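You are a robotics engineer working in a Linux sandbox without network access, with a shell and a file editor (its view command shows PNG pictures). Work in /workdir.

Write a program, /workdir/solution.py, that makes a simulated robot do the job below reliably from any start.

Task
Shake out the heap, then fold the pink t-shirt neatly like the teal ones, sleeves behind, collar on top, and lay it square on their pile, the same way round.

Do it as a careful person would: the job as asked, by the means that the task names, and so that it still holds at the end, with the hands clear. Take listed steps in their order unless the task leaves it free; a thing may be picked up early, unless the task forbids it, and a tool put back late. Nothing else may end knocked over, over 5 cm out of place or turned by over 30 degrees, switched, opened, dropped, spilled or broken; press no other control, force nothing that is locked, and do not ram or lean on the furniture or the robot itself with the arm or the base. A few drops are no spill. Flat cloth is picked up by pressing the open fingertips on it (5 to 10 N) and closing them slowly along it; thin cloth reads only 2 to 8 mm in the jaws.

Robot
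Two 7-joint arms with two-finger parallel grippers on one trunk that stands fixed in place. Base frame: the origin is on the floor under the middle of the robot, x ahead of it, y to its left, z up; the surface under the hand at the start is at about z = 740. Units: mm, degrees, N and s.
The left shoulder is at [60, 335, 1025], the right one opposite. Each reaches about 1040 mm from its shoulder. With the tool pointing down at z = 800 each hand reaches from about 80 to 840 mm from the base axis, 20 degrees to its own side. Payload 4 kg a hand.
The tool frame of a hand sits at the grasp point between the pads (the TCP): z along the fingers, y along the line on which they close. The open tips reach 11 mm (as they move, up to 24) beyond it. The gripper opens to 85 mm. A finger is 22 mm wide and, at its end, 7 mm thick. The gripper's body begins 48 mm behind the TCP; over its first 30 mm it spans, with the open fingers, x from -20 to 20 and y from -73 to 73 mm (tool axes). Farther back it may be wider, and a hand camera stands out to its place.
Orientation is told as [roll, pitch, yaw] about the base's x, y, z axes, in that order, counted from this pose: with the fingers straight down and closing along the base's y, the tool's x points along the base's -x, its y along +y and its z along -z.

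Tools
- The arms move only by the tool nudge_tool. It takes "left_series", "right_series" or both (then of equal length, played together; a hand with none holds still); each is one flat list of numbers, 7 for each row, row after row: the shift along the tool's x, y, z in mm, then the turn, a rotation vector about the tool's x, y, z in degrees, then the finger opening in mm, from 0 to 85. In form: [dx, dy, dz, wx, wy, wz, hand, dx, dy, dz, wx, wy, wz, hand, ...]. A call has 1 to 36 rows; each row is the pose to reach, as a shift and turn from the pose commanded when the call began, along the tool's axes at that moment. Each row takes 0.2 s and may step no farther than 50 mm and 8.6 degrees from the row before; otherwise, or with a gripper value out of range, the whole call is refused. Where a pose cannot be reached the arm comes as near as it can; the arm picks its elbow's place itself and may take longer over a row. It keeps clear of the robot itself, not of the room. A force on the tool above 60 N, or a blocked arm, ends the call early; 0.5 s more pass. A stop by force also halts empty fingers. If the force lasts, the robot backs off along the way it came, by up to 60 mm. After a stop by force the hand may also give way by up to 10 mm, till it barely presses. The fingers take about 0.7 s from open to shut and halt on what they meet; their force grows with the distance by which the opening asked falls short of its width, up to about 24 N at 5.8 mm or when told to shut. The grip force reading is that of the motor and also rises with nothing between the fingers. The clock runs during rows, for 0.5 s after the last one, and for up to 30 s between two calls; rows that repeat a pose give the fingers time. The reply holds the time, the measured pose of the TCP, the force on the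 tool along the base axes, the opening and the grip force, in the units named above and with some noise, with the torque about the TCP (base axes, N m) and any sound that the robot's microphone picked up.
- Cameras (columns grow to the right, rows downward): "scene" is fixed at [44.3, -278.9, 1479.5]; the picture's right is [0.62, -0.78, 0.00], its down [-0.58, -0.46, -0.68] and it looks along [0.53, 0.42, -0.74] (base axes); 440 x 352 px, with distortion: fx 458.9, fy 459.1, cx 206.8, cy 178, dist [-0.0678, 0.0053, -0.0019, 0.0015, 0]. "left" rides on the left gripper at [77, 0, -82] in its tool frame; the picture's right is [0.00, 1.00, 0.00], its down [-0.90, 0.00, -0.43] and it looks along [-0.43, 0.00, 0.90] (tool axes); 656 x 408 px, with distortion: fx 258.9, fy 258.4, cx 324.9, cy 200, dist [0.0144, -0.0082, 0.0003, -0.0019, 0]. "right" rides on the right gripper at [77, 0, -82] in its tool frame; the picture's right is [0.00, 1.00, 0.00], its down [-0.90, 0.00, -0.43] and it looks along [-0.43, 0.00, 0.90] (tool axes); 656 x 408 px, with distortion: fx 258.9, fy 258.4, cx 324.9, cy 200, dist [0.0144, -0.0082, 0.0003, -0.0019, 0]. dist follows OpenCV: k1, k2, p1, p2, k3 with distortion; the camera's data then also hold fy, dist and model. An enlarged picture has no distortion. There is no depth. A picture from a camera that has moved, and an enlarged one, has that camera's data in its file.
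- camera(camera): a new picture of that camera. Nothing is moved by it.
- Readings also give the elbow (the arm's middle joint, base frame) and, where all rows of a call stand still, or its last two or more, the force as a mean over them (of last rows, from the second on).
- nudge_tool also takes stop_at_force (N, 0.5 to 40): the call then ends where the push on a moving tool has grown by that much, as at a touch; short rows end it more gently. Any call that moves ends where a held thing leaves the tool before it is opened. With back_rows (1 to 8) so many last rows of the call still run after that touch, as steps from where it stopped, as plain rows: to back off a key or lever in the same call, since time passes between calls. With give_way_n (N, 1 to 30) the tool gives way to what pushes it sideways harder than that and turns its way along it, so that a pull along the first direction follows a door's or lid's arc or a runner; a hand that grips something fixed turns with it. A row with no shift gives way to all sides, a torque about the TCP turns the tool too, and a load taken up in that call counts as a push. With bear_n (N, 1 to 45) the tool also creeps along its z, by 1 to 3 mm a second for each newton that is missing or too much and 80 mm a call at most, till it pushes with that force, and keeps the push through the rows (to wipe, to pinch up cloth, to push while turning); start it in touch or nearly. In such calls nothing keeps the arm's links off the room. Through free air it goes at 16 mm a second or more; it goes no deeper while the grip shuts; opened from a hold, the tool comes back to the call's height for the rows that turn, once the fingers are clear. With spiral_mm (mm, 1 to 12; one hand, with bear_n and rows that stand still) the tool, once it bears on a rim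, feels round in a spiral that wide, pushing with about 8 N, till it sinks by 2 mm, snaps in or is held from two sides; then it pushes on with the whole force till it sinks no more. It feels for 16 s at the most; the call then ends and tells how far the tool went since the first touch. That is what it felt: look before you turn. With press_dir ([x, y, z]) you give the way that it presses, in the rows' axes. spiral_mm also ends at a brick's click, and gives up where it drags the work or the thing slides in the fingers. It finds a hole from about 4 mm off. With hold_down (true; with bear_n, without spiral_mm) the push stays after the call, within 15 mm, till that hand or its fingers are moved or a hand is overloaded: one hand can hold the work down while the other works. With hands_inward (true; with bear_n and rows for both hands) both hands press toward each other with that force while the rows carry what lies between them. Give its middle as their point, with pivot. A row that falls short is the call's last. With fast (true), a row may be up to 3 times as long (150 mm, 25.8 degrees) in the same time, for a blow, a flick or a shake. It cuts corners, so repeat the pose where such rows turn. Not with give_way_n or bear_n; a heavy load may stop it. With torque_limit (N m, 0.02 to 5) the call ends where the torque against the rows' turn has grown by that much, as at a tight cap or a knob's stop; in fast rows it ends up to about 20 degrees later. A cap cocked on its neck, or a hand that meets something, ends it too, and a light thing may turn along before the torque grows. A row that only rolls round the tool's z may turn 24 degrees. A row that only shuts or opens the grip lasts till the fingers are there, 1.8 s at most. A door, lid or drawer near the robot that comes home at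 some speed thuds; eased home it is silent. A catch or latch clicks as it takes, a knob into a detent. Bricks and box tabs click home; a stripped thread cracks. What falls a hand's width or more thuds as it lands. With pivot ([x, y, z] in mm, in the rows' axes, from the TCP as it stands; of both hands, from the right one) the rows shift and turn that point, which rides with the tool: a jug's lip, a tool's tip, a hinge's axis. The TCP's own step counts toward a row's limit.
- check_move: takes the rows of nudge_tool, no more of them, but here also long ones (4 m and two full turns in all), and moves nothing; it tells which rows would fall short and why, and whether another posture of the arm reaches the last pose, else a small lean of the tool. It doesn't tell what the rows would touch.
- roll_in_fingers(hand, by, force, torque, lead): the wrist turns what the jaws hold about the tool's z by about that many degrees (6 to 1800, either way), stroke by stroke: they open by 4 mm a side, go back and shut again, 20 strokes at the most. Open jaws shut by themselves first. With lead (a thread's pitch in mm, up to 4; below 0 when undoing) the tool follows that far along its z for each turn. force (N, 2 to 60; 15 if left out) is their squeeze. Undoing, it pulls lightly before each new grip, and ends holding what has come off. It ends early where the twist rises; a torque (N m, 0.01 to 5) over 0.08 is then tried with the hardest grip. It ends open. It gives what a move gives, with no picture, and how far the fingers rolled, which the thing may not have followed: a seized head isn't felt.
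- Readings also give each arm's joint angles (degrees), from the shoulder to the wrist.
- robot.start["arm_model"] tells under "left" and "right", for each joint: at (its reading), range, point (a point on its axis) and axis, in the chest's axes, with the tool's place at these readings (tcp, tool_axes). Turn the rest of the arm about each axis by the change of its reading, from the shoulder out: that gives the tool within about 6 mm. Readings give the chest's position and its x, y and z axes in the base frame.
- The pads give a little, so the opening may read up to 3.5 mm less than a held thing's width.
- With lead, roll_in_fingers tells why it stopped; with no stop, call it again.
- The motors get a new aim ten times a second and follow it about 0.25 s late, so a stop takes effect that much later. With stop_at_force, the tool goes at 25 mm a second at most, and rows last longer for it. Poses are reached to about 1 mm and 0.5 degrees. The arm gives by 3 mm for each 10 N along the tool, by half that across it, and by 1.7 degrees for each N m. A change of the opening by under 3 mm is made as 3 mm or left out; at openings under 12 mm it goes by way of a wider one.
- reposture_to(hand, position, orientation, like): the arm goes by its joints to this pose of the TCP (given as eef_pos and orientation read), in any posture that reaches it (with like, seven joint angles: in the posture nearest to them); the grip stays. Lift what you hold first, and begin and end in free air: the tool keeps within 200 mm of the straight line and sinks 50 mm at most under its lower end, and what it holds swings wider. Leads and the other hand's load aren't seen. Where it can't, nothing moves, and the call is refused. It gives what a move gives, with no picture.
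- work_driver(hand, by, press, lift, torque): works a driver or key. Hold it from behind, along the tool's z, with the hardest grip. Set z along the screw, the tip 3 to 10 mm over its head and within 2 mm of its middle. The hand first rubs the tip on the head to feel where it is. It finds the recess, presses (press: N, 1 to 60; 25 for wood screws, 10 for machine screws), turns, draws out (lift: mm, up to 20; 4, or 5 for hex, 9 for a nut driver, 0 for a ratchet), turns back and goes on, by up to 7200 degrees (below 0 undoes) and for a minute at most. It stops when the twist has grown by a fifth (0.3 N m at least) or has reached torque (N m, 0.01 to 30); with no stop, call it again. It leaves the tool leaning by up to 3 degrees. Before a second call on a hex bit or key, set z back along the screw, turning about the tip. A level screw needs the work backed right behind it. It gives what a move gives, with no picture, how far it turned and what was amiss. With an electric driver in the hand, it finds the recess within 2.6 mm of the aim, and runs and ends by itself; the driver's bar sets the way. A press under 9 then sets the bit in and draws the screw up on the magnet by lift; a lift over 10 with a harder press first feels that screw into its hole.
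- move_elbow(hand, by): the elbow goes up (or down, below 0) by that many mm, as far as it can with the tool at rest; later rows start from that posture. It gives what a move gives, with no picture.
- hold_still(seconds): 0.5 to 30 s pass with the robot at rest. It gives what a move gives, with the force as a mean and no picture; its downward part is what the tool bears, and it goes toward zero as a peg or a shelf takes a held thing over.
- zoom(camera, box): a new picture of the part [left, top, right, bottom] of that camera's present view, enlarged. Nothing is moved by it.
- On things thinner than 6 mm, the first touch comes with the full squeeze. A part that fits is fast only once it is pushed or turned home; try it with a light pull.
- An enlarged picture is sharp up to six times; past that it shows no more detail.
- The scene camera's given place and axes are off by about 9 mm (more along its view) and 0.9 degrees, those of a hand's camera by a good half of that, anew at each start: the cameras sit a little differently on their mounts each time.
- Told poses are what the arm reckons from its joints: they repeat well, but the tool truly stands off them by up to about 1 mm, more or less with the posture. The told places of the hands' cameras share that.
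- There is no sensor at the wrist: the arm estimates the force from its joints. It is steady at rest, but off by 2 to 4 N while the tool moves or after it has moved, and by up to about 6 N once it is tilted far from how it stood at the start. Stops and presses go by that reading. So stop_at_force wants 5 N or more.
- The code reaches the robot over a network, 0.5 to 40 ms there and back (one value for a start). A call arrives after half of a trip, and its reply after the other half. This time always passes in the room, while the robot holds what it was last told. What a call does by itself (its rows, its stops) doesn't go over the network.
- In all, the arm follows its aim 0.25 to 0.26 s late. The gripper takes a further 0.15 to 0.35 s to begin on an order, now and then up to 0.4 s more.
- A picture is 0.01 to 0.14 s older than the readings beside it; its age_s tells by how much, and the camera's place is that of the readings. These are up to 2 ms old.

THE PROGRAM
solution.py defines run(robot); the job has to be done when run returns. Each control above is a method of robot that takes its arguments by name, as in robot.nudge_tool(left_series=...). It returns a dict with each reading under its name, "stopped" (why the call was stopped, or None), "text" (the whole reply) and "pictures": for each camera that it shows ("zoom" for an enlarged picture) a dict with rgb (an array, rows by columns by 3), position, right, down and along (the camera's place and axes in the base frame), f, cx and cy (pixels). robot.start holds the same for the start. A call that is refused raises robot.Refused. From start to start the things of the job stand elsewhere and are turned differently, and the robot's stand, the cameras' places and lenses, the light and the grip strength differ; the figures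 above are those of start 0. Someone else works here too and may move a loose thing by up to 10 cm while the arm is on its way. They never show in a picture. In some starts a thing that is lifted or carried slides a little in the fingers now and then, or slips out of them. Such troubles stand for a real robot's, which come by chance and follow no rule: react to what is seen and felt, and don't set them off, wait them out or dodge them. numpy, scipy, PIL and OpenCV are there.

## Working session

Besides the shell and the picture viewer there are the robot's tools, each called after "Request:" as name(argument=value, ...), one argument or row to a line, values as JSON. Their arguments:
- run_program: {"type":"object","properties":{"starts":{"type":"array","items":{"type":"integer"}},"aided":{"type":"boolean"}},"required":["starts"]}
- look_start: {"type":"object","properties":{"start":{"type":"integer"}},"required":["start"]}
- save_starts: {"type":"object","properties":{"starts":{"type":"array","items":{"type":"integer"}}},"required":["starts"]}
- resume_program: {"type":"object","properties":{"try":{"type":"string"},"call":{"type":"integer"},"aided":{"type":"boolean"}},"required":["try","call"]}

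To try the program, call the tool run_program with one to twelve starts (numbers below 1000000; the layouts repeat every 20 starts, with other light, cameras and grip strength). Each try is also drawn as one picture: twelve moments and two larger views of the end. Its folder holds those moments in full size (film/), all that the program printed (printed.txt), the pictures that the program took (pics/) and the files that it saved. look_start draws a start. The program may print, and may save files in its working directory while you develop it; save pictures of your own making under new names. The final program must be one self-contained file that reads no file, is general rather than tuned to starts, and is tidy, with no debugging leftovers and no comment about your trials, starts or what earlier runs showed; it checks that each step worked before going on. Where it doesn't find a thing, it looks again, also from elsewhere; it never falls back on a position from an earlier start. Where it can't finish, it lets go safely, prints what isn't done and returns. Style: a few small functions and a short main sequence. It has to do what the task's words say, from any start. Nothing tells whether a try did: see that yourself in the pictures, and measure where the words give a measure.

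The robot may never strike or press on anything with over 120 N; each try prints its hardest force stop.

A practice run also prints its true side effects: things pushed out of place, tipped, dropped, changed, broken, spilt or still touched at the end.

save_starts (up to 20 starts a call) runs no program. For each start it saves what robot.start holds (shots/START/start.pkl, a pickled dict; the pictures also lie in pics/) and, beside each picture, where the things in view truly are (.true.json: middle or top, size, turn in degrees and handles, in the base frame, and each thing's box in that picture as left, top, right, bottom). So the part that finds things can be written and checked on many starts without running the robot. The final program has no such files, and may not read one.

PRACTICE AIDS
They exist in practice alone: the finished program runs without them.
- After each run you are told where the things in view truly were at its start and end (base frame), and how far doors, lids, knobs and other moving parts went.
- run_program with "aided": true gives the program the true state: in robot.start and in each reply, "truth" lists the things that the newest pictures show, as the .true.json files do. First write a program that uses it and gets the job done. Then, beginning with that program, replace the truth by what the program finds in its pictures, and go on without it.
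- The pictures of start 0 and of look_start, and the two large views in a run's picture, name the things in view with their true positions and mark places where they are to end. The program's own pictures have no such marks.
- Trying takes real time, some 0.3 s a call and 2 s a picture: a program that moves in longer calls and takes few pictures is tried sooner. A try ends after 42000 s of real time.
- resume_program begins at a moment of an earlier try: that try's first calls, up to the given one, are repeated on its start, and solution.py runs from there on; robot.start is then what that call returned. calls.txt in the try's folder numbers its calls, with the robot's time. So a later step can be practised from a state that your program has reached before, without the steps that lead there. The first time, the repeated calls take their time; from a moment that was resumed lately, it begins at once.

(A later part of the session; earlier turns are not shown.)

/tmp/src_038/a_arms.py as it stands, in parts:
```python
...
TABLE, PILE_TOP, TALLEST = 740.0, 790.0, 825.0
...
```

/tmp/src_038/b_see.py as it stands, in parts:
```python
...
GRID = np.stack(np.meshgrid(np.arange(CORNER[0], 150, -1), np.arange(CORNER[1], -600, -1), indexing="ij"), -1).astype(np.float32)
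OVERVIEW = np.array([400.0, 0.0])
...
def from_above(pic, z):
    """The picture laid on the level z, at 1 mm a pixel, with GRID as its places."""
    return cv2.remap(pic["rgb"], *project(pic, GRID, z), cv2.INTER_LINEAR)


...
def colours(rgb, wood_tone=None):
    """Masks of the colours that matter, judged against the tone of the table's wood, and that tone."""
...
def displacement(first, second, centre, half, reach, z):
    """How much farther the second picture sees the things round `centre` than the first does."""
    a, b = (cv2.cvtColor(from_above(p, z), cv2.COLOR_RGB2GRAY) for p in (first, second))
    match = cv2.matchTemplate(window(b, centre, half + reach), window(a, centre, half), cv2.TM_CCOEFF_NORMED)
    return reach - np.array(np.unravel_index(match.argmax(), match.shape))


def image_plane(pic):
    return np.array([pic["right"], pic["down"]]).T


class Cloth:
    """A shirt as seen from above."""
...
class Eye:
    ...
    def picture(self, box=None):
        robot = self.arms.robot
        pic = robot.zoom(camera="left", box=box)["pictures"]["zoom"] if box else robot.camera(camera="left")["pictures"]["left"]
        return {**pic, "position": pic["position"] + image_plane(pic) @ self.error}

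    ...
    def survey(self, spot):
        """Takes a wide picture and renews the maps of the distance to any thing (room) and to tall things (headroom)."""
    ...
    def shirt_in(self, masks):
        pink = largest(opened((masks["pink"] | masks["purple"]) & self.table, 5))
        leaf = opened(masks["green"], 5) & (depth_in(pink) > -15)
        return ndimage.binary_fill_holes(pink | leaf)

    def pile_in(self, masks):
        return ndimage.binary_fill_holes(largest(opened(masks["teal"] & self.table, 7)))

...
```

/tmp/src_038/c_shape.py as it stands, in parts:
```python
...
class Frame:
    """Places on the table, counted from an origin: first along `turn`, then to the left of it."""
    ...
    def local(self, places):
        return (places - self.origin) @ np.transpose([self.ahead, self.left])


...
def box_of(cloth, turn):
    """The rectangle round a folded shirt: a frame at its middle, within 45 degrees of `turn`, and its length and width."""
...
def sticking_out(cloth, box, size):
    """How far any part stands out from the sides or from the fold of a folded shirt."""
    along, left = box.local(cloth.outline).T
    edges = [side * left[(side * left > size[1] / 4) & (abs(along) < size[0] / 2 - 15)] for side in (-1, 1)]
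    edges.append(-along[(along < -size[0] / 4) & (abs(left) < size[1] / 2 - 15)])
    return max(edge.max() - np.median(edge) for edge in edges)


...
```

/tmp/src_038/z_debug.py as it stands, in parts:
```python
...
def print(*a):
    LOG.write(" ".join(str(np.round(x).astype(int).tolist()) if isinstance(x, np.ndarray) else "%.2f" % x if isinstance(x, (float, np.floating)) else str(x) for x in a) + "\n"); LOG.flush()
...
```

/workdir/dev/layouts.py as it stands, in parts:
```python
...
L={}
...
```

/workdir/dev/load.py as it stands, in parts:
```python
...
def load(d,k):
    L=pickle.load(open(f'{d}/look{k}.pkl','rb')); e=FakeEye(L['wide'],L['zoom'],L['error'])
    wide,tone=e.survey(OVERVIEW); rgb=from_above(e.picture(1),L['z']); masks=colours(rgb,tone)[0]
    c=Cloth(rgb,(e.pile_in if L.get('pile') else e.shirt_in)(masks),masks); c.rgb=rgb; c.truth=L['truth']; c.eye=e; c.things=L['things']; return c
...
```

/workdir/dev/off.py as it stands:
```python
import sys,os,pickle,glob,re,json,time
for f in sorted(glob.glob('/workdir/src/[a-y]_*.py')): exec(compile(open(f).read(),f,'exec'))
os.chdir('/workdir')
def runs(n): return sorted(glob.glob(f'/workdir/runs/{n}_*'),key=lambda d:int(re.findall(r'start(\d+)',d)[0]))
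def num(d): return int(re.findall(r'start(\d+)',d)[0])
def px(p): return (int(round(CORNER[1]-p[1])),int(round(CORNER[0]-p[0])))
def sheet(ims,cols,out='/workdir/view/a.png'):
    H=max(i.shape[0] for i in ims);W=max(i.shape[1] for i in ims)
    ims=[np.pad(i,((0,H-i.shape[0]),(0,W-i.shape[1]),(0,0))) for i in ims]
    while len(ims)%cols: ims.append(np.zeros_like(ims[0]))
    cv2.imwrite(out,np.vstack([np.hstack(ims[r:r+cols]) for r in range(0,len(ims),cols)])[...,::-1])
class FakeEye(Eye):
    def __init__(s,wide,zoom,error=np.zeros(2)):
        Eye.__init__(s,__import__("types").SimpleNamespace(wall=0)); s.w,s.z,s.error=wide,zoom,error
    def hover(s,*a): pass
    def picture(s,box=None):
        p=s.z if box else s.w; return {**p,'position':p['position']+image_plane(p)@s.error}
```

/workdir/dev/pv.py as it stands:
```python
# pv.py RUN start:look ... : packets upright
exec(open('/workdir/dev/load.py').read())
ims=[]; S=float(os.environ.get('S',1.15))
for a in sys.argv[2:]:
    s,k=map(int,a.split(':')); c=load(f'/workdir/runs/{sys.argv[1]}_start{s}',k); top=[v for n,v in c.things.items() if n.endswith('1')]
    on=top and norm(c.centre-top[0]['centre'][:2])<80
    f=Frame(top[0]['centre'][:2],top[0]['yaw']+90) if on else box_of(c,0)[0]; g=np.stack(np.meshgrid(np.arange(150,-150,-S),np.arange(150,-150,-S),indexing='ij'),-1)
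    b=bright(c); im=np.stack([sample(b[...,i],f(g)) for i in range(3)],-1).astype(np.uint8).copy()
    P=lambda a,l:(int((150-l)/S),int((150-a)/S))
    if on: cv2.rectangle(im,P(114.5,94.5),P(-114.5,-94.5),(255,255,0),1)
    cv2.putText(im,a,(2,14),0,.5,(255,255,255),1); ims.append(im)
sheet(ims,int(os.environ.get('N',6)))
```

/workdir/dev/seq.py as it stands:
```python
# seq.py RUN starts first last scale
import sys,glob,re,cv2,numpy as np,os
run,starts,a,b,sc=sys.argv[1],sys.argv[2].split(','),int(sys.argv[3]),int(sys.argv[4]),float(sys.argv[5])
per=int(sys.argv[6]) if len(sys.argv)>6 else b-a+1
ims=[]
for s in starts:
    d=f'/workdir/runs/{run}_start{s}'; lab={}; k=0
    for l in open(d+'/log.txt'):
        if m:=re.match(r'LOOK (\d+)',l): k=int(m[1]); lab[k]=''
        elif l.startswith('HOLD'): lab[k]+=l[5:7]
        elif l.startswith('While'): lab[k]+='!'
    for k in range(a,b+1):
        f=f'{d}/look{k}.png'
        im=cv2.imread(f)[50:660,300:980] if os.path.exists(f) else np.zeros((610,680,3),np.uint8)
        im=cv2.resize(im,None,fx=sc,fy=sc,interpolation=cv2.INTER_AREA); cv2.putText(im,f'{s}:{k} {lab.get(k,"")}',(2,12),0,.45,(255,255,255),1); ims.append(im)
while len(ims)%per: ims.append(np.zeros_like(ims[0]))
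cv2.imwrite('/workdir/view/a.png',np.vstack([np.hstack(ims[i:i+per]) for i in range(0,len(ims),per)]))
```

Request:
run_program(
  starts=[100,101,103,104,105,106,107,108,109,111,118,119],
)

```text
start 100: the program ran to its end; ended at 630 s after 254 calls; force stops 0; side effects: none; picture: runs/038_start100/film.png
truly, at the start (base frame, mm): pink t-shirt middle [443.0, 0.0, 768.0], its own corners (two of the hem, then the upper outer ends) [[466.0, -62.0, 742.0], [518.0, 13.0, 742.0], [522.0, 54.0, 741.0], [403.0, -85.0, 741.0]], the middle of its top edge [401.0, 92.0, 742.0], 20% lying open; washing tub middle [635.0, -333.0, 780.0], turned 172.0 degrees; folded teal t-shirt middle [403.0, 333.0, 779.0], turned -85.0 degrees; folded teal t-shirt middle [415.0, 340.0, 758.0], turned -87.0 degrees; ironing pad middle [408.0, 338.0, 744.0], turned -86.0 degrees
truly, at the end (base frame, mm): pink t-shirt middle [395.0, 333.0, 803.0], its own corners (two of the hem, then the upper outer ends) [[463.0, 368.0, 798.0], [474.0, 309.0, 799.0], [427.0, 358.0, 810.0], [409.0, 417.0, 803.0]], the middle of its top edge [514.0, 341.0, 791.0], 28% lying open; washing tub middle [635.0, -333.0, 780.0], turned 172.0 degrees
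Done: the shirt lies folded on the pile.

start 101: the program ran to its end; ended at 494 s after 191 calls; force stops 0; side effects: none; picture: runs/038_start101/film.png
truly, at the start (base frame, mm): pink t-shirt middle [440.0, -101.0, 768.0], its own corners (two of the hem, then the upper outer ends) [[450.0, -165.0, 742.0], [517.0, -103.0, 742.0], [530.0, -64.0, 741.0], [384.0, -175.0, 741.0]], the middle of its top edge [418.0, -1.0, 742.0], 21% lying open; folded teal t-shirt middle [417.0, 257.0, 779.0], turned -84.0 degrees; folded teal t-shirt middle [429.0, 265.0, 758.0], turned -87.0 degrees; ironing pad middle [421.0, 262.0, 744.0], turned -86.0 degrees; washing tub middle [674.0, -431.0, 780.0], turned 176.0 degrees
truly, at the end (base frame, mm): pink t-shirt middle [412.0, 259.0, 801.0], its own corners (two of the hem, then the upper outer ends) [[498.0, 307.0, 796.0], [500.0, 237.0, 799.0], [480.0, 283.0, 799.0], [458.0, 251.0, 794.0]], the middle of its top edge [519.0, 264.0, 791.0], 29% lying open; washing tub middle [674.0, -431.0, 780.0], turned 176.0 degrees
Done: the shirt lies folded on the pile.

start 103: the program ran to its end; ended at 916 s after 358 calls; force stops 0; side effects: none; picture: runs/038_start103/film.png
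truly, at the start (base frame, mm): pink t-shirt middle [435.0, -150.0, 768.0], its own corners (two of the hem, then the upper outer ends) [[412.0, -211.0, 742.0], [501.0, -190.0, 742.0], [530.0, -162.0, 741.0], [349.0, -186.0, 741.0]], the middle of its top edge [465.0, -52.0, 742.0], 21% lying open; folded teal t-shirt middle [447.0, 236.0, 779.0], turned -98.0 degrees; washing tub middle [653.0, -472.0, 780.0], turned -176.0 degrees; folded teal t-shirt middle [457.0, 232.0, 758.0], turned -101.0 degrees; ironing pad middle [453.0, 239.0, 744.0], turned -99.0 degrees
truly, at the end (base frame, mm): pink t-shirt middle [435.0, 237.0, 803.0], its own corners (two of the hem, then the upper outer ends) [[516.0, 238.0, 799.0], [509.0, 194.0, 799.0], [463.0, 287.0, 807.0], [457.0, 224.0, 794.0]], the middle of its top edge [546.0, 220.0, 793.0], 26% lying open; washing tub middle [653.0, -472.0, 780.0], turned -176.0 degrees
While shaking out: the jaws closed on nothing
Done: the shirt lies folded on the pile.

start 104: the program ran to its end; ended at 578 s after 226 calls; force stops 0; side effects: none; picture: runs/038_start104/film.png
truly, at the start (base frame, mm): pink t-shirt middle [430.0, -37.0, 768.0], its own corners (two of the hem, then the upper outer ends) [[365.0, -27.0, 742.0], [405.0, -110.0, 742.0], [438.0, -133.0, 741.0], [375.0, 39.0, 741.0]], the middle of its top edge [531.0, -45.0, 742.0], 20% lying open; washing tub middle [634.0, -388.0, 780.0], turned -172.0 degrees; folded teal t-shirt middle [416.0, 388.0, 779.0], turned -95.0 degrees; folded teal t-shirt middle [425.0, 386.0, 758.0], turned -98.0 degrees; ironing pad middle [421.0, 392.0, 744.0], turned -96.0 degrees
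truly, at the end (base frame, mm): pink t-shirt middle [409.0, 390.0, 803.0], its own corners (two of the hem, then the upper outer ends) [[497.0, 413.0, 804.0], [499.0, 360.0, 801.0], [474.0, 418.0, 808.0], [429.0, 430.0, 805.0]], the middle of its top edge [518.0, 371.0, 795.0], 28% lying open; washing tub middle [634.0, -388.0, 780.0], turned -172.0 degrees
Done: the shirt lies folded on the pile.

start 105: the program ran to its end; ended at 533 s after 219 calls; force stops 0; side effects: none; picture: runs/038_start105/film.png
truly, at the start (base frame, mm): pink t-shirt middle [489.0, 21.0, 768.0], its own corners (two of the hem, then the upper outer ends) [[479.0, 86.0, 742.0], [412.0, 22.0, 742.0], [401.0, -17.0, 741.0], [545.0, 96.0, 741.0]], the middle of its top edge [513.0, -78.0, 742.0], 20% lying open; folded teal t-shirt middle [419.0, 442.0, 779.0], turned -78.0 degrees; folded teal t-shirt middle [430.0, 454.0, 758.0], turned -81.0 degrees; ironing pad middle [423.0, 447.0, 744.0], turned -79.0 degrees
truly, at the end (base frame, mm): pink t-shirt middle [411.0, 447.0, 803.0], its own corners (two of the hem, then the upper outer ends) [[482.0, 502.0, 799.0], [489.0, 428.0, 803.0], [462.0, 490.0, 809.0], [415.0, 525.0, 798.0]], the middle of its top edge [521.0, 470.0, 791.0], 28% lying open; washing tub middle [690.0, -347.0, 780.0], turned -179.0 degrees
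Done: the shirt lies folded on the pile.

start 106: the program ran to its end; ended at 1299 s after 496 calls; force stops 0; side effects: none; picture: runs/038_start106/film.png
truly, at the start (base frame, mm): pink t-shirt middle [499.0, -47.0, 768.0], its own corners (two of the hem, then the upper outer ends) [[554.0, -81.0, 742.0], [550.0, 11.0, 742.0], [529.0, 45.0, 741.0], [518.0, -138.0, 741.0]], the middle of its top edge [409.0, 1.0, 742.0], 20% lying open; folded teal t-shirt middle [480.0, 283.0, 779.0], turned -85.0 degrees; folded teal t-shirt middle [492.0, 290.0, 758.0], turned -87.0 degrees; ironing pad middle [485.0, 288.0, 744.0], turned -86.0 degrees
truly, at the end (base frame, mm): pink t-shirt middle [466.0, 287.0, 803.0], its own corners (two of the hem, then the upper outer ends) [[539.0, 297.0, 798.0], [551.0, 255.0, 800.0], [486.0, 337.0, 811.0], [485.0, 342.0, 799.0]], the middle of its top edge [586.0, 298.0, 791.0], 27% lying open; washing tub middle [692.0, -397.0, 780.0], turned -180.0 degrees
Done: the shirt lies folded on the pile.

start 107: the program ran to its end; ended at 1489 s after 608 calls; force stops 0; side effects: none; picture: runs/038_start107/film.png
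truly, at the start (base frame, mm): pink t-shirt middle [479.0, 12.0, 768.0], its own corners (two of the hem, then the upper outer ends) [[414.0, 15.0, 742.0], [462.0, -63.0, 742.0], [497.0, -83.0, 741.0], [418.0, 82.0, 741.0]], the middle of its top edge [581.0, 14.0, 742.0], 20% lying open; folded teal t-shirt middle [448.0, 325.0, 779.0], turned -68.0 degrees; folded teal t-shirt middle [456.0, 333.0, 758.0], turned -71.0 degrees; ironing pad middle [451.0, 331.0, 744.0], turned -69.0 degrees; washing tub middle [694.0, -333.0, 780.0], turned -174.0 degrees
truly, at the end (base frame, mm): pink t-shirt middle [440.0, 323.0, 802.0], its own corners (two of the hem, then the upper outer ends) [[502.0, 385.0, 800.0], [531.0, 315.0, 799.0], [478.0, 361.0, 816.0], [452.0, 369.0, 798.0]], the middle of its top edge [546.0, 368.0, 791.0], 29% lying open; washing tub middle [694.0, -333.0, 780.0], turned -174.0 degrees
Setback: the shirt is not folded neatly
Done: the shirt lies folded on the pile.

start 108: the program ran to its end; ended at 1069 s after 402 calls; force stops 0; side effects: none; picture: runs/038_start108/film.png
truly, at the start (base frame, mm): pink t-shirt middle [435.0, -99.0, 768.0], its own corners (two of the hem, then the upper outer ends) [[409.0, -160.0, 742.0], [499.0, -141.0, 742.0], [530.0, -115.0, 741.0], [348.0, -133.0, 741.0]], the middle of its top edge [468.0, -3.0, 742.0], 20% lying open; washing tub middle [692.0, -431.0, 780.0], turned 174.0 degrees; folded teal t-shirt middle [422.0, 273.0, 779.0], turned -77.0 degrees; folded teal t-shirt middle [433.0, 285.0, 758.0], turned -80.0 degrees; ironing pad middle [426.0, 279.0, 744.0], turned -78.0 degrees
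truly, at the end (base frame, mm): pink t-shirt middle [418.0, 274.0, 802.0], its own corners (two of the hem, then the upper outer ends) [[498.0, 320.0, 800.0], [512.0, 255.0, 800.0], [453.0, 325.0, 811.0], [444.0, 345.0, 798.0]], the middle of its top edge [527.0, 299.0, 791.0], 28% lying open; washing tub middle [699.0, -438.0, 780.0], turned 174.0 degrees
While shaking out: stopped in row 4 (right hand): the arm was blocked; the commanded pose is now the measured one
While letting go: the shirt slipped from a hand
Setback: a side did not fold straight
Done: the shirt lies folded on the pile.

start 109: the program ran to its end; ended at 2383 s after 968 calls; force stops 0; side effects: none; picture: runs/038_start109/film.png
truly, at the start (base frame, mm): pink t-shirt middle [484.0, 19.0, 768.0], its own corners (two of the hem, then the upper outer ends) [[442.0, 69.0, 742.0], [417.0, -19.0, 742.0], [427.0, -59.0, 741.0], [493.0, 112.0, 741.0]], the middle of its top edge [555.0, -54.0, 742.0], 20% lying open; folded teal t-shirt middle [445.0, 331.0, 779.0], turned -120.0 degrees; folded teal t-shirt middle [453.0, 334.0, 758.0], turned -123.0 degrees; ironing pad middle [451.0, 332.0, 744.0], turned -122.0 degrees; washing tub middle [687.0, -342.0, 780.0], turned 178.0 degrees
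truly, at the end (base frame, mm): pink t-shirt middle [443.0, 336.0, 804.0], its own corners (two of the hem, then the upper outer ends) [[522.0, 319.0, 799.0], [503.0, 284.0, 800.0], [511.0, 348.0, 812.0], [479.0, 351.0, 798.0]], the middle of its top edge [540.0, 279.0, 791.0], 27% lying open; washing tub middle [687.0, -342.0, 780.0], turned 178.0 degrees
Setback: the shirt would not lie flat
While shaking out: the jaws closed on nothing
Done: the shirt lies folded on the pile.

start 111: the program ran to its end; ended at 541 s after 209 calls; force stops 0; side effects: none; picture: runs/038_start111/film.png
truly, at the start (base frame, mm): pink t-shirt middle [536.0, -80.0, 768.0], its own corners (two of the hem, then the upper outer ends) [[502.0, -23.0, 742.0], [463.0, -106.0, 742.0], [466.0, -147.0, 741.0], [560.0, 10.0, 741.0]], the middle of its top edge [593.0, -164.0, 742.0], 20% lying open; folded teal t-shirt middle [497.0, 285.0, 779.0], turned -94.0 degrees; folded teal t-shirt middle [507.0, 284.0, 758.0], turned -97.0 degrees; ironing pad middle [503.0, 289.0, 744.0], turned -96.0 degrees; washing tub middle [726.0, -444.0, 780.0], turned 175.0 degrees
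truly, at the end (base frame, mm): pink t-shirt middle [489.0, 291.0, 802.0], its own corners (two of the hem, then the upper outer ends) [[579.0, 315.0, 802.0], [560.0, 268.0, 801.0], [547.0, 334.0, 807.0], [535.0, 334.0, 798.0]], the middle of its top edge [600.0, 278.0, 791.0], 28% lying open; washing tub middle [726.0, -444.0, 780.0], turned 175.0 degrees
Done: the shirt lies folded on the pile.

start 118: the program ran to its end; ended at 2871 s after 1141 calls; force stops 0; side effects: none; picture: runs/038_start118/film.png
truly, at the start (base frame, mm): pink t-shirt middle [497.0, -48.0, 768.0], its own corners (two of the hem, then the upper outer ends) [[545.0, -93.0, 742.0], [559.0, -2.0, 742.0], [544.0, 36.0, 741.0], [499.0, -141.0, 741.0]], the middle of its top edge [418.0, 16.0, 742.0], 20% lying open; folded teal t-shirt middle [503.0, 327.0, 779.0], turned -90.0 degrees; folded teal t-shirt middle [513.0, 330.0, 758.0], turned -92.0 degrees; ironing pad middle [508.0, 332.0, 744.0], turned -91.0 degrees; washing tub middle [719.0, -386.0, 780.0], turned -174.0 degrees
truly, at the end (base frame, mm): pink t-shirt middle [506.0, 329.0, 803.0], its own corners (two of the hem, then the upper outer ends) [[588.0, 370.0, 801.0], [595.0, 297.0, 801.0], [552.0, 376.0, 811.0], [552.0, 355.0, 803.0]], the middle of its top edge [611.0, 328.0, 791.0], 27% lying open; washing tub middle [719.0, -386.0, 780.0], turned -174.0 degrees
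Setback: the shirt is not folded neatly
While shaking out: stopped in row 5 (right hand): the arm was blocked (upper arm on something outside); the commanded pose is now the measured one
Setback: the shirt is not folded neatly
While shaking out: the jaws closed on nothing
While folding: the jaws closed on nothing
While folding: the jaws closed on nothing
While folding: the jaws closed on nothing
While folding: the jaws closed on nothing
While folding: the jaws closed on nothing
Setback: the jaws keep missing the shirt
While folding: the jaws closed on nothing
Done: the shirt lies folded on the pile.

start 119: the program ran to its end; ended at 682 s after 258 calls; force stops 0; side effects: none; picture: runs/038_start119/film.png
truly, at the start (base frame, mm): pink t-shirt middle [499.0, -83.0, 768.0], its own corners (two of the hem, then the upper outer ends) [[545.0, -37.0, 742.0], [455.0, -19.0, 742.0], [417.0, -32.0, 741.0], [592.0, -85.0, 741.0]], the middle of its top edge [431.0, -159.0, 742.0], 20% lying open; folded teal t-shirt middle [474.0, 236.0, 779.0], turned -87.0 degrees; folded teal t-shirt middle [485.0, 241.0, 758.0], turned -90.0 degrees; ironing pad middle [479.0, 241.0, 744.0], turned -88.0 degrees; washing tub middle [739.0, -431.0, 780.0], turned 179.0 degrees
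truly, at the end (base frame, mm): pink t-shirt middle [466.0, 240.0, 802.0], its own corners (two of the hem, then the upper outer ends) [[543.0, 269.0, 804.0], [561.0, 200.0, 801.0], [527.0, 272.0, 810.0], [487.0, 286.0, 799.0]], the middle of its top edge [573.0, 250.0, 791.0], 28% lying open; washing tub middle [739.0, -431.0, 780.0], turned 179.0 degrees
Done: the shirt lies folded on the pile.
```

```bash
cd /workdir && ls runs/038_start118 runs/038_start118/film; ls runs/038_start118/pics | wc -l; ls runs/038_start118/pics | tail -8; ls runs/038_start101/pics | tr '\n' ' '; cat runs/038_start101/pics/$(ls runs/038_start101/pics | grep json | tail -1); head -3 runs/038_start108/calls.txt; grep -n -v -E "s (nudge_tool|reposture_to|camera|zoom|move_elbow)$" runs/038_start1{08,18}/calls.txt | cut -c1-200
```

```text
runs/038_start118:
calls.txt
film
film.png
pics
printed.txt
solution.py

runs/038_start118/film:
00_0s.png
01_73s.png
02_130s.png
03_283s.png
04_438s.png
05_757s.png
06_936s.png
07_1286s.png
08_1592s.png
09_2181s.png
10_2547s.png
11_2871s.png
316
971_left.json
971_left.png
972_zoom.json
972_zoom.png
992_left.json
992_left.png
993_zoom.json
993_zoom.png
000_left.json 000_left.png 000_right.json 000_right.png 000_scene.json 000_scene.png 006_zoom.json 006_zoom.png 010_zoom.json 010_zoom.png 013_left.json 013_left.png 014_zoom.json 014_zoom.png 018_left.json 018_left.png 019_zoom.json 019_zoom.png 037_left.json 037_left.png 038_zoom.json 038_zoom.png 065_left.json 065_left.png 068_left.json 068_left.png 069_zoom.json 069_zoom.png 092_left.json 092_left.png 093_zoom.json 093_zoom.png 115_left.json 115_left.png 116_zoom.json 116_zoom.png 136_left.json 136_left.png 137_zoom.json 137_zoom.png 157_left.json 157_left.png 158_zoom.json 158_zoom.png 174_left.json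 174_left.png 175_zoom.json 175_zoom.png 191_left.json 191_left.png 192_zoom.json 192_zoom.png 208_left.json 208_left.png 209_zoom.json 209_zoom.png 212_left.json 212_left.png 213_zoom.json 213_zoom.png 231_left.json 231_left.png 232_zoom.json 232_zoom.png {"position": [416.4, 256.7, 1348.9], "right": [0.0008, -1.0, 0.0024], "down": [-0.998, -0.0007, 0.0623], "along": [-0.0622, -0.0025, -0.998], "f": 739.1, "cx": 350.0, "cy": 265.6, "age_s": 0.088}1 7.5 s reposture_to
2 12.3 s reposture_to
3 13.0 s nudge_tool
```

```bash
cd /workdir && cat > dev/rb.py <<'E'
# rebuilds look files from the pictures of an unaided run
exec(open('/workdir/dev/load.py').read())
exec(open('/workdir/dev/layouts.py').read().split("if __name__")[0])
from multiprocessing import Pool
def rd(f):
    p=json.load(open(f[:-4]+'.json')); p={k:np.array(v) if isinstance(v,list) else v for k,v in p.items()}; p['rgb']=cv2.imread(f)[...,::-1].copy(); return p
def one(d):
    fs=sorted(glob.glob(d+'/pics/*.png'),key=lambda f:int(os.path.basename(f).split('_')[0]))[3:]
    views=[rd(f) for f in fs[:2]]
    seen=displacement(*views,np.array(views[0]["position"][:2]),130,28,TABLE); err=np.linalg.solve((image_plane(views[0])-image_plane(views[1]))[:2],seen)
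    k=0; out=[]; e=FakeEye(None,None,err)
    for a,b in zip(fs[2:],fs[3:]):
        if not (a.endswith('left.png') and b.endswith('zoom.png')): continue
        k+=1; e.w,e.z=rd(a),rd(b); wide,tone=e.survey(OVERVIEW); zp=e.picture(1)
        mid=zp['position']+zp['along']*(770-zp['position'][2])/zp['along'][2]; P=np.array(L[num(d)%20]['teal1']['centre'][:2]); on=norm(mid[:2]-P)<70
        m=colours(from_above(zp,776),tone)[0]; pile=bool(on and e.pile_in(m).sum()>20000); z=776 if pile else 800 if on else 745
        rgb=from_above(zp,z); m=colours(rgb,tone)[0]; c=Cloth(rgb,(e.pile_in if pile else e.shirt_in)(m),m)
        pickle.dump(dict(wide=e.w,zoom=e.z,error=err,truth=None,things={'teal1':L[num(d)%20]['teal1']},z=z,pile=pile,taken=np.packbits(e.taken)),open(f'{d}/look{k}.pkl','wb'))
        im=from_above(wide,z); im=np.where(rgb.min(-1,keepdims=True)>12,rgb,im); im=np.clip(im*(160/np.median(im[c.mask].max(-1))),0,255).astype(np.uint8); im[abs(e.room)<1.1]=(255,0,0)
        cv2.imwrite(f'{d}/look{k}.png',im[100:760,100:1120,::-1])
        out.append(f"{k}({os.path.basename(a).split('_')[0]}):{'T' if pile else '@' if on else ''}{c.area//1000}{'u' if c.face_up else ''}")
    open(d+'/log.txt','a').close()
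    return f"{num(d)}: wall {e.arms.wall} "+' '.join(out)
with Pool(4) as p: print('\n'.join(p.map(one,runs(sys.argv[1]))))
E
time python3 dev/rb.py 038
```

```text
/workdir/src/b_see.py:96: RuntimeWarning: Mean of empty slice.
  self.area, self.centre = mask.sum(), GRID[mask].mean(0, dtype=float)
numpy/_core/_methods.py:136: RuntimeWarning: invalid value encountered in divide
  ret = um.true_divide(
/workdir/src/b_see.py:96: RuntimeWarning: Mean of empty slice.
  self.area, self.centre = mask.sum(), GRID[mask].mean(0, dtype=float)
numpy/_core/_methods.py:136: RuntimeWarning: invalid value encountered in divide
  ret = um.true_divide(
/workdir/src/b_see.py:96: RuntimeWarning: Mean of empty slice.
  self.area, self.centre = mask.sum(), GRID[mask].mean(0, dtype=float)
numpy/_core/_methods.py:136: RuntimeWarning: invalid value encountered in divide
  ret = um.true_divide(
multiprocessing.pool.RemoteTraceback: 
"""
Traceback (most recent call last):
  File "/workdir/dev/rb.py", line 17, in one
    rgb=from_above(zp,z); m=colours(rgb,tone)[0]; c=Cloth(rgb,(e.pile_in if pile else e.shirt_in)(m),m)
                                                    ~~~~~^^^^^^^^^^^^^^^^^^^^^^^^^^^^^^^^^^^^^^^^^^^^^^
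  File "/workdir/src/b_see.py", line 99, in __init__
    self.outline = outline_of(mask)
                   ~~~~~~~~~~^^^^^^
  File "/workdir/src/b_see.py", line 60, in outline_of
    contour = max(cv2.findContours(mask.astype(np.uint8), cv2.RETR_EXTERNAL, cv2.CHAIN_APPROX_NONE)[0], key=len)
ValueError: max() iterable argument is empty
"""

The above exception was the direct cause of the following exception:

Traceback (most recent call last):
  File "/workdir/dev/rb.py", line 24, in <module>
    with Pool(4) as p: print('\n'.join(p.map(one,runs(sys.argv[1]))))
                                       ~~~~~^^^^^^^^^^^^^^^^^^^^^^^
ValueError: max() iterable argument is empty

real	1m30.788s
user	2m22.577s
sys	0m8.871s
```

```bash
cd /workdir && python3 - <<'E'
s=open('dev/rb.py').read()
a=s.index("        mid=zp"); b=s.index("        rgb=from_above(zp,z)")
s=s[:a]+"""        m=colours(from_above(zp,776),tone)[0]; sh=e.shirt_in(m); pile=bool(e.pile_in(m).sum()>sh.sum()); P=np.array(L[num(d)%20]['teal1']['centre'][:2])
        on=pile or norm(GRID[sh].mean(0)-P)<70; z=776 if pile else 800 if on else 745
"""+s[b:]
open('dev/rb.py','w').write(s)
E
time python3 dev/rb.py 038
```

```text
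100: wall -508 1(013):T38 2(018):29 3(037):55 4(065):86 5(090):91u 6(113):82 7(136):102 8(158):107u 9(183):123 10(205):137 11(227):145 12(243):112 13(260):74 14(276):T38 15(280):39u 16(299):@41u
101: wall -599 1(013):T39 2(018):30 3(037):53 4(068):81u 5(092):130 6(115):142 7(136):136 8(157):145 9(174):112 10(191):77 11(208):T38 12(212):41u 13(231):@42u
103: wall -599 1(013):T38 2(022):29 3(041):54 4(073):67 5(096):124 6(119):108u 7(141):117u 8(159):115u 9(184):109 10(204):125u 11(225):118 12(248):125 13(271):127 14(290):138u 15(314):129 16(336):143 17(356):109 18(372):74 19(388):T38 20(392):40u 21(410):@38u
104: wall -555 1(013):T38 2(018):29 3(037):50 4(066):75 5(091):94u 6(115):126u 7(137):128 8(158):142u 9(178):133 10(198):149 11(215):112 12(231):76 13(248):T38 14(252):39u 15(271):@40u
105: wall -512 1(013):T37 2(018):29 3(038):46 4(070):87 5(094):131u 6(120):129 7(143):135 8(166):142 9(188):145 10(205):109 11(222):74 12(239):T37 13(243):39u 14(262):@40u
106: wall -552 1(013):T36 2(018):28 3(037):58 4(066):70 5(090):116u 6(112):120u 7(136):102 8(158):123u 9(180):106 10(200):132u 11(221):115 12(232):122 13(252):130 14(271):135 15(291):138 16(310):142u 17(331):125 18(350):136 19(371):139 20(390):141 21(409):140 22(428):138u 23(449):128 24(467):134 25(486):142 26(502):107 27(518):70 28(533):T36 29(537):38u 30(555):@37u
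107: wall -500 1(013):T36 2(018):28 3(037):52u 4(070):54u 5(101):109 6(125):78 7(146):119u 8(167):128 9(188):84 10(208):129u 11(233):123 12(255):130 13(278):135 14(302):140 15(324):141 16(343):144u 17(367):128 18(389):138 19(411):142 20(429):107 21(445):73 22(460):T36 23(465):54 24(472):54 25(486):51u 26(512):55 27(532):131u 28(555):124 29(576):141 30(598):144 31(616):109 32(632):74 33(647):T36 34(651):40u 35(669):@40u
108: wall -599 1(013):T38 2(018):29 3(037):52 4(064):68 5(088):96 6(110):95u 7(133):95u 8(156):114 9(177):135 10(197):145 11(215):107 12(221):107 13(236):57 14(257):102 15(277):139u 16(297):89 17(317):139u 18(336):131 19(356):138 20(366):138 21(385):148 22(402):115 23(418):77 24(434):T38 25(438):39u 26(456):@40u
109: wall -511 1(013):T37 2(018):29 3(038):57u 4(067):91u 5(091):94u 6(114):77u 7(136):91 8(157):93 9(177):94 10(203):108u 11(228):89 12(249):91 13(270):103 14(285):56u 15(310):55 16(331):82 17(353):99 18(373):81 19(392):105u 20(411):105u 21(426):57u 22(451):92 23(470):104 24(490):84 25(509):103u 26(529):105u 27(543):60u 28(569):59u 29(593):98 30(612):83u 31(632):105u 32(652):104u 33(670):103u 34(682):102u 35(695):43u 36(709):58 37(724):52 38(738):59u 39(753):47 40(776):50 41(791):58 42(816):51 43(836):80 44(854):86 45(873):88 46(895):131u 47(917):117 48(927):125 49(948):144 50(970):145 51(986):111 52(1001):72 53(1017):T37 54(1021):38u 55(1038):@38u
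111: wall -599 1(013):T37 2(018):29 3(037):44u 4(065):95 5(089):125u 6(112):128 7(133):142 8(154):144 9(175):147 10(195):110 11(212):74 12(228):T37 13(233):40u 14(251):@40u
118: wall -568 1(013):T39 2(018):30 3(037):59 4(066):116u 5(090):122 6(112):135 7(133):138 8(154):141 9(174):141 10(195):150u 11(216):137 12(236):145 13(255):150 14(272):113 15(288):79 16(304):T39 17(308):40u 18(327):@41u 19(346):T39 20(350):43u 21(368):@42u 22(386):T39 23(390):44u 24(396):44u 25(411):39 26(425):68u 27(448):60u 28(467):81u 29(486):142u 30(506):117 31(525):136 32(535):131 33(554):142 34(564):140 35(583):142 36(593):138 37(612):146u 38(632):111 39(650):140 40(660):147 41(676):111 42(691):75 43(707):T39 44(711):39u 45(729):@41u 46(738):@40u 47(753):47u 48(768):56 49(787):124u 50(806):147u 51(821):145u 52(841):128 53(859):153 54(874):116 55(890):116 56(905):115 57(920):116 58(936):116 59(951):115 60(957):115 61(971):63 62(992):91 63(1010):120u 64(1028):105 65(1048):109u 66(1067):125u 67(1086):120 68(1096):127 69(1114):142 70(1132):153 71(1148):152 72(1163):114 73(1178):77 74(1193):T39 75(1198):39u 76(1215):@40u
119: wall -599 1(013):T38 2(018):30 3(037):59 4(070):91 5(093):128u 6(116):110 7(139):119u 8(161):120 9(172):127 10(193):136 11(213):142 12(233):146 13(249):110 14(265):77 15(282):T38 16(286):41u 17(304):@40u
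real	2m57.328s
user	4m52.682s
sys	0m16.337s
```

```bash
cd /workdir && S=0.9 N=4 python3 dev/pv.py 038 100:16 101:13 103:21 104:15 105:14 106:30 107:35 108:26 109:55 111:14 118:76 119:17; cat > dev/fm.py <<'E'
# end state against the true pile
exec(open('/workdir/dev/load.py').read())
for d in runs(sys.argv[1]):
    k=len(glob.glob(d+'/look*.pkl')); c=load(d,k); t=c.things['teal1']; f=Frame(t['centre'][:2],t['yaw']+90); b,s=box_of(c,f.turn)
    o=f.local(c.outline); print(num(d),'size',s.round(),'turn',b.turn-f.turn,'edges far,left,near,right',np.r_[o.max(0)-[114.5,94.5],-o.min(0)-[114.5,94.5]].round(),'out',round(sticking_out(c,b,s),1),'fill',round(c.area/s.prod(),2))
E
python3 dev/fm.py 038
```

```text
100 size [234. 186.] turn -2.5 edges far,left,near,right [ 9. -4.  1.  8.] out 7.9 fill 0.95
101 size [224. 204.] turn 0.0 edges far,left,near,right [ 3. 11.  1. 11.] out 9.0 fill 0.93
103 size [222. 179.] turn 0.0 edges far,left,near,right [-1. -6.  2.  1.] out 2.7 fill 0.97
104 size [229. 195.] turn -4.0 edges far,left,near,right [ 1.  1. -0. 13.] out 9.0 fill 0.91
105 size [223. 192.] turn 1.5 edges far,left,near,right [ 2.  8.  0. -0.] out 5.0 fill 0.94
106 size [227. 173.] turn 0.5 edges far,left,near,right [ 4. -6.  3. -5.] out 5.1 fill 0.95
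107 size [222. 188.] turn -0.5 edges far,left,near,right [ 1.  1. -1.  4.] out 6.1 fill 0.96
108 size [221. 190.] turn 0.0 edges far,left,near,right [ 3.  0. -3.  5.] out 5.7 fill 0.96
109 size [220. 185.] turn 0.0 edges far,left,near,right [  9.   3. -11.  -1.] out 6.3 fill 0.94
111 size [219. 189.] turn 1.0 edges far,left,near,right [-2.  3. -1.  3.] out 7.7 fill 0.97
118 size [220. 188.] turn -1.5 edges far,left,near,right [  8.  -2. -12.   4.] out 2.5 fill 0.98
119 size [224. 196.] turn 0.5 edges far,left,near,right [4. 3. 1. 7.] out 10.3 fill 0.93
```

View /workdir/view/a.png

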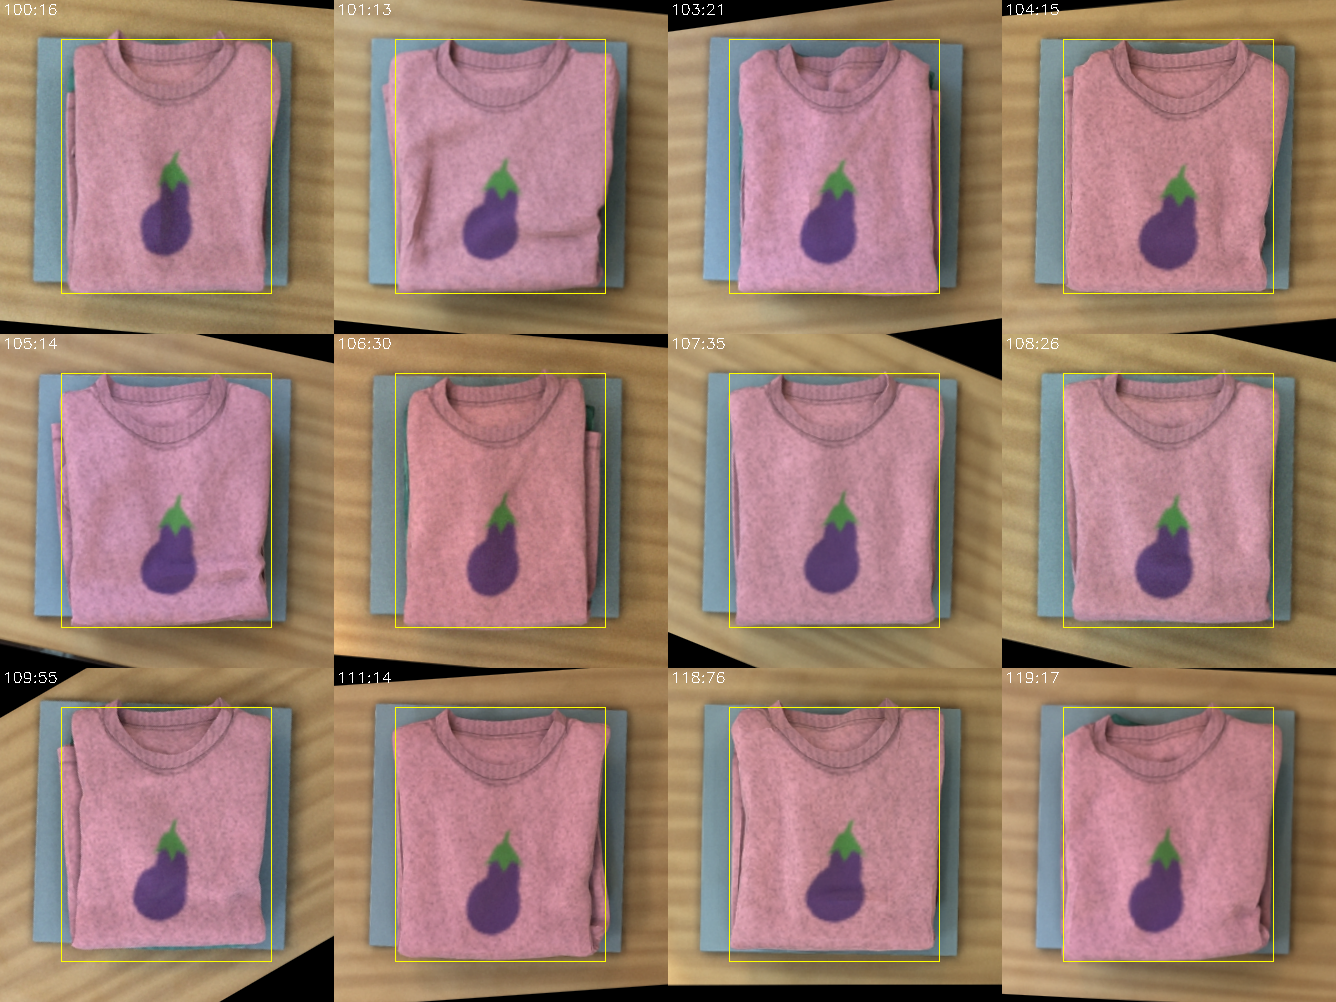

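```bash
cd /workdir && python3 dev/seq.py 038 108 2 13 0.4 6 && cp view/a.png view/b.png && python3 dev/seq.py 038 109 3 46 0.25 9 && cp view/a.png view/c.png && python3 dev/seq.py 038 118 17 64 0.28 8; awk '{printf "%s:%s:%s ", $1,$2,substr($4,1,1)} /zoom/{print ""}' runs/038_start108/calls.txt | head -14
```

```text
1:7.5:r 2:12.3:r 3:13.0:n 4:13.0:z 
5:19.4:r 6:20.1:n 7:20.1:z 
8:23.5:r 9:24.2:n 10:24.2:c 11:24.9:z 
12:28.6:r 13:29.3:n 14:29.3:c 15:30.0:z 
16:34.7:r 17:39.4:r 18:40.6:n 19:43.3:n 20:46.3:n 21:47.7:n 22:51.0:n 23:52.9:n 24:53.8:n 25:56.1:r 26:60.4:r 27:61.1:n 28:61.1:c 29:61.8:z 
30:66.8:r 31:72.7:r 32:74.8:r 33:76.1:n 34:79.4:n 35:82.8:n 36:84.5:n 37:86.2:n 38:88.8:n 39:92.7:n 40:94.4:n 41:95.3:n 42:96.9:n 43:100.8:r 44:107.7:r 45:112.0:r 46:113.7:n 47:113.7:c 48:114.4:z 
49:119.4:r 50:126.3:r 51:129.6:r 52:130.8:n 53:133.3:n 54:135.7:n 55:137.6:n 56:139.3:n 57:140.9:n 58:144.2:n 59:146.1:n 60:147.0:n 61:147.8:n 62:150.7:r 63:155.6:r 64:159.8:r 65:161.4:n 66:161.4:c 67:162.1:z 
68:167.2:r 69:174.9:r 70:177.9:r 71:179.1:n 72:181.8:n 73:184.8:n 74:186.5:n 75:188.9:n 76:192.6:n 77:194.3:n 78:195.2:n 79:196.1:n 80:198.4:r 81:204.0:r 82:208.3:r 83:209.8:n 84:209.8:c 85:210.5:z 
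86:215.7:r 87:221.1:r 88:226.2:r 89:227.7:n 90:230.1:n 91:234.7:m 92:236.0:n 93:236.8:n 94:238.5:n 95:239.7:r 96:245.2:r 97:247.0:n 98:247.7:n 99:252.8:r 100:257.5:r 101:261.8:r 102:263.3:n 103:263.3:c 104:264.0:z 
105:269.2:r 106:274.4:r 107:278.8:r 108:280.0:n 109:282.5:n 110:287.1:m 111:290.9:n 112:292.8:m 113:296.4:n 114:299.7:n 115:302.4:n 116:304.8:n 117:305.6:n 118:306.6:n 119:309.1:r 120:317.9:r 121:322.1:r 122:323.6:n 123:323.6:c 124:324.4:z 
125:329.6:r 126:335.6:r 127:339.2:r 128:340.5:n 129:343.2:n 130:345.5:n 131:347.7:n 132:350.2:n 133:353.5:n 134:355.9:n 135:356.8:n 136:357.6:n 137:360.7:r 138:366.6:r 139:370.9:r 140:372.4:n 141:372.4:c 142:373.1:z 
143:378.2:r 144:384.8:r 145:388.4:r 146:389.8:n 147:392.5:n 148:395.0:n 149:397.2:n 150:399.9:n 151:403.5:n 152:405.4:n 153:406.2:n 154:407.8:n 155:410.9:r 156:417.7:r 157:421.9:r 158:423.4:n 159:423.4:c 160:424.1:z 
161:428.8:r 162:433.2:r 163:436.5:r 164:437.8:n 165:440.3:n 166:441.6:m 167:444.6:n 168:448.0:n 169:449.7:n 170:450.8:n 171:453.9:r 172:458.8:r 173:463.2:r 174:464.7:n 175:464.7:c 176:465.3:z 
177:467.3:n 178:471.8:r 179:476.1:r 180:477.6:n 181:477.6:c 182:478.2:z 
```

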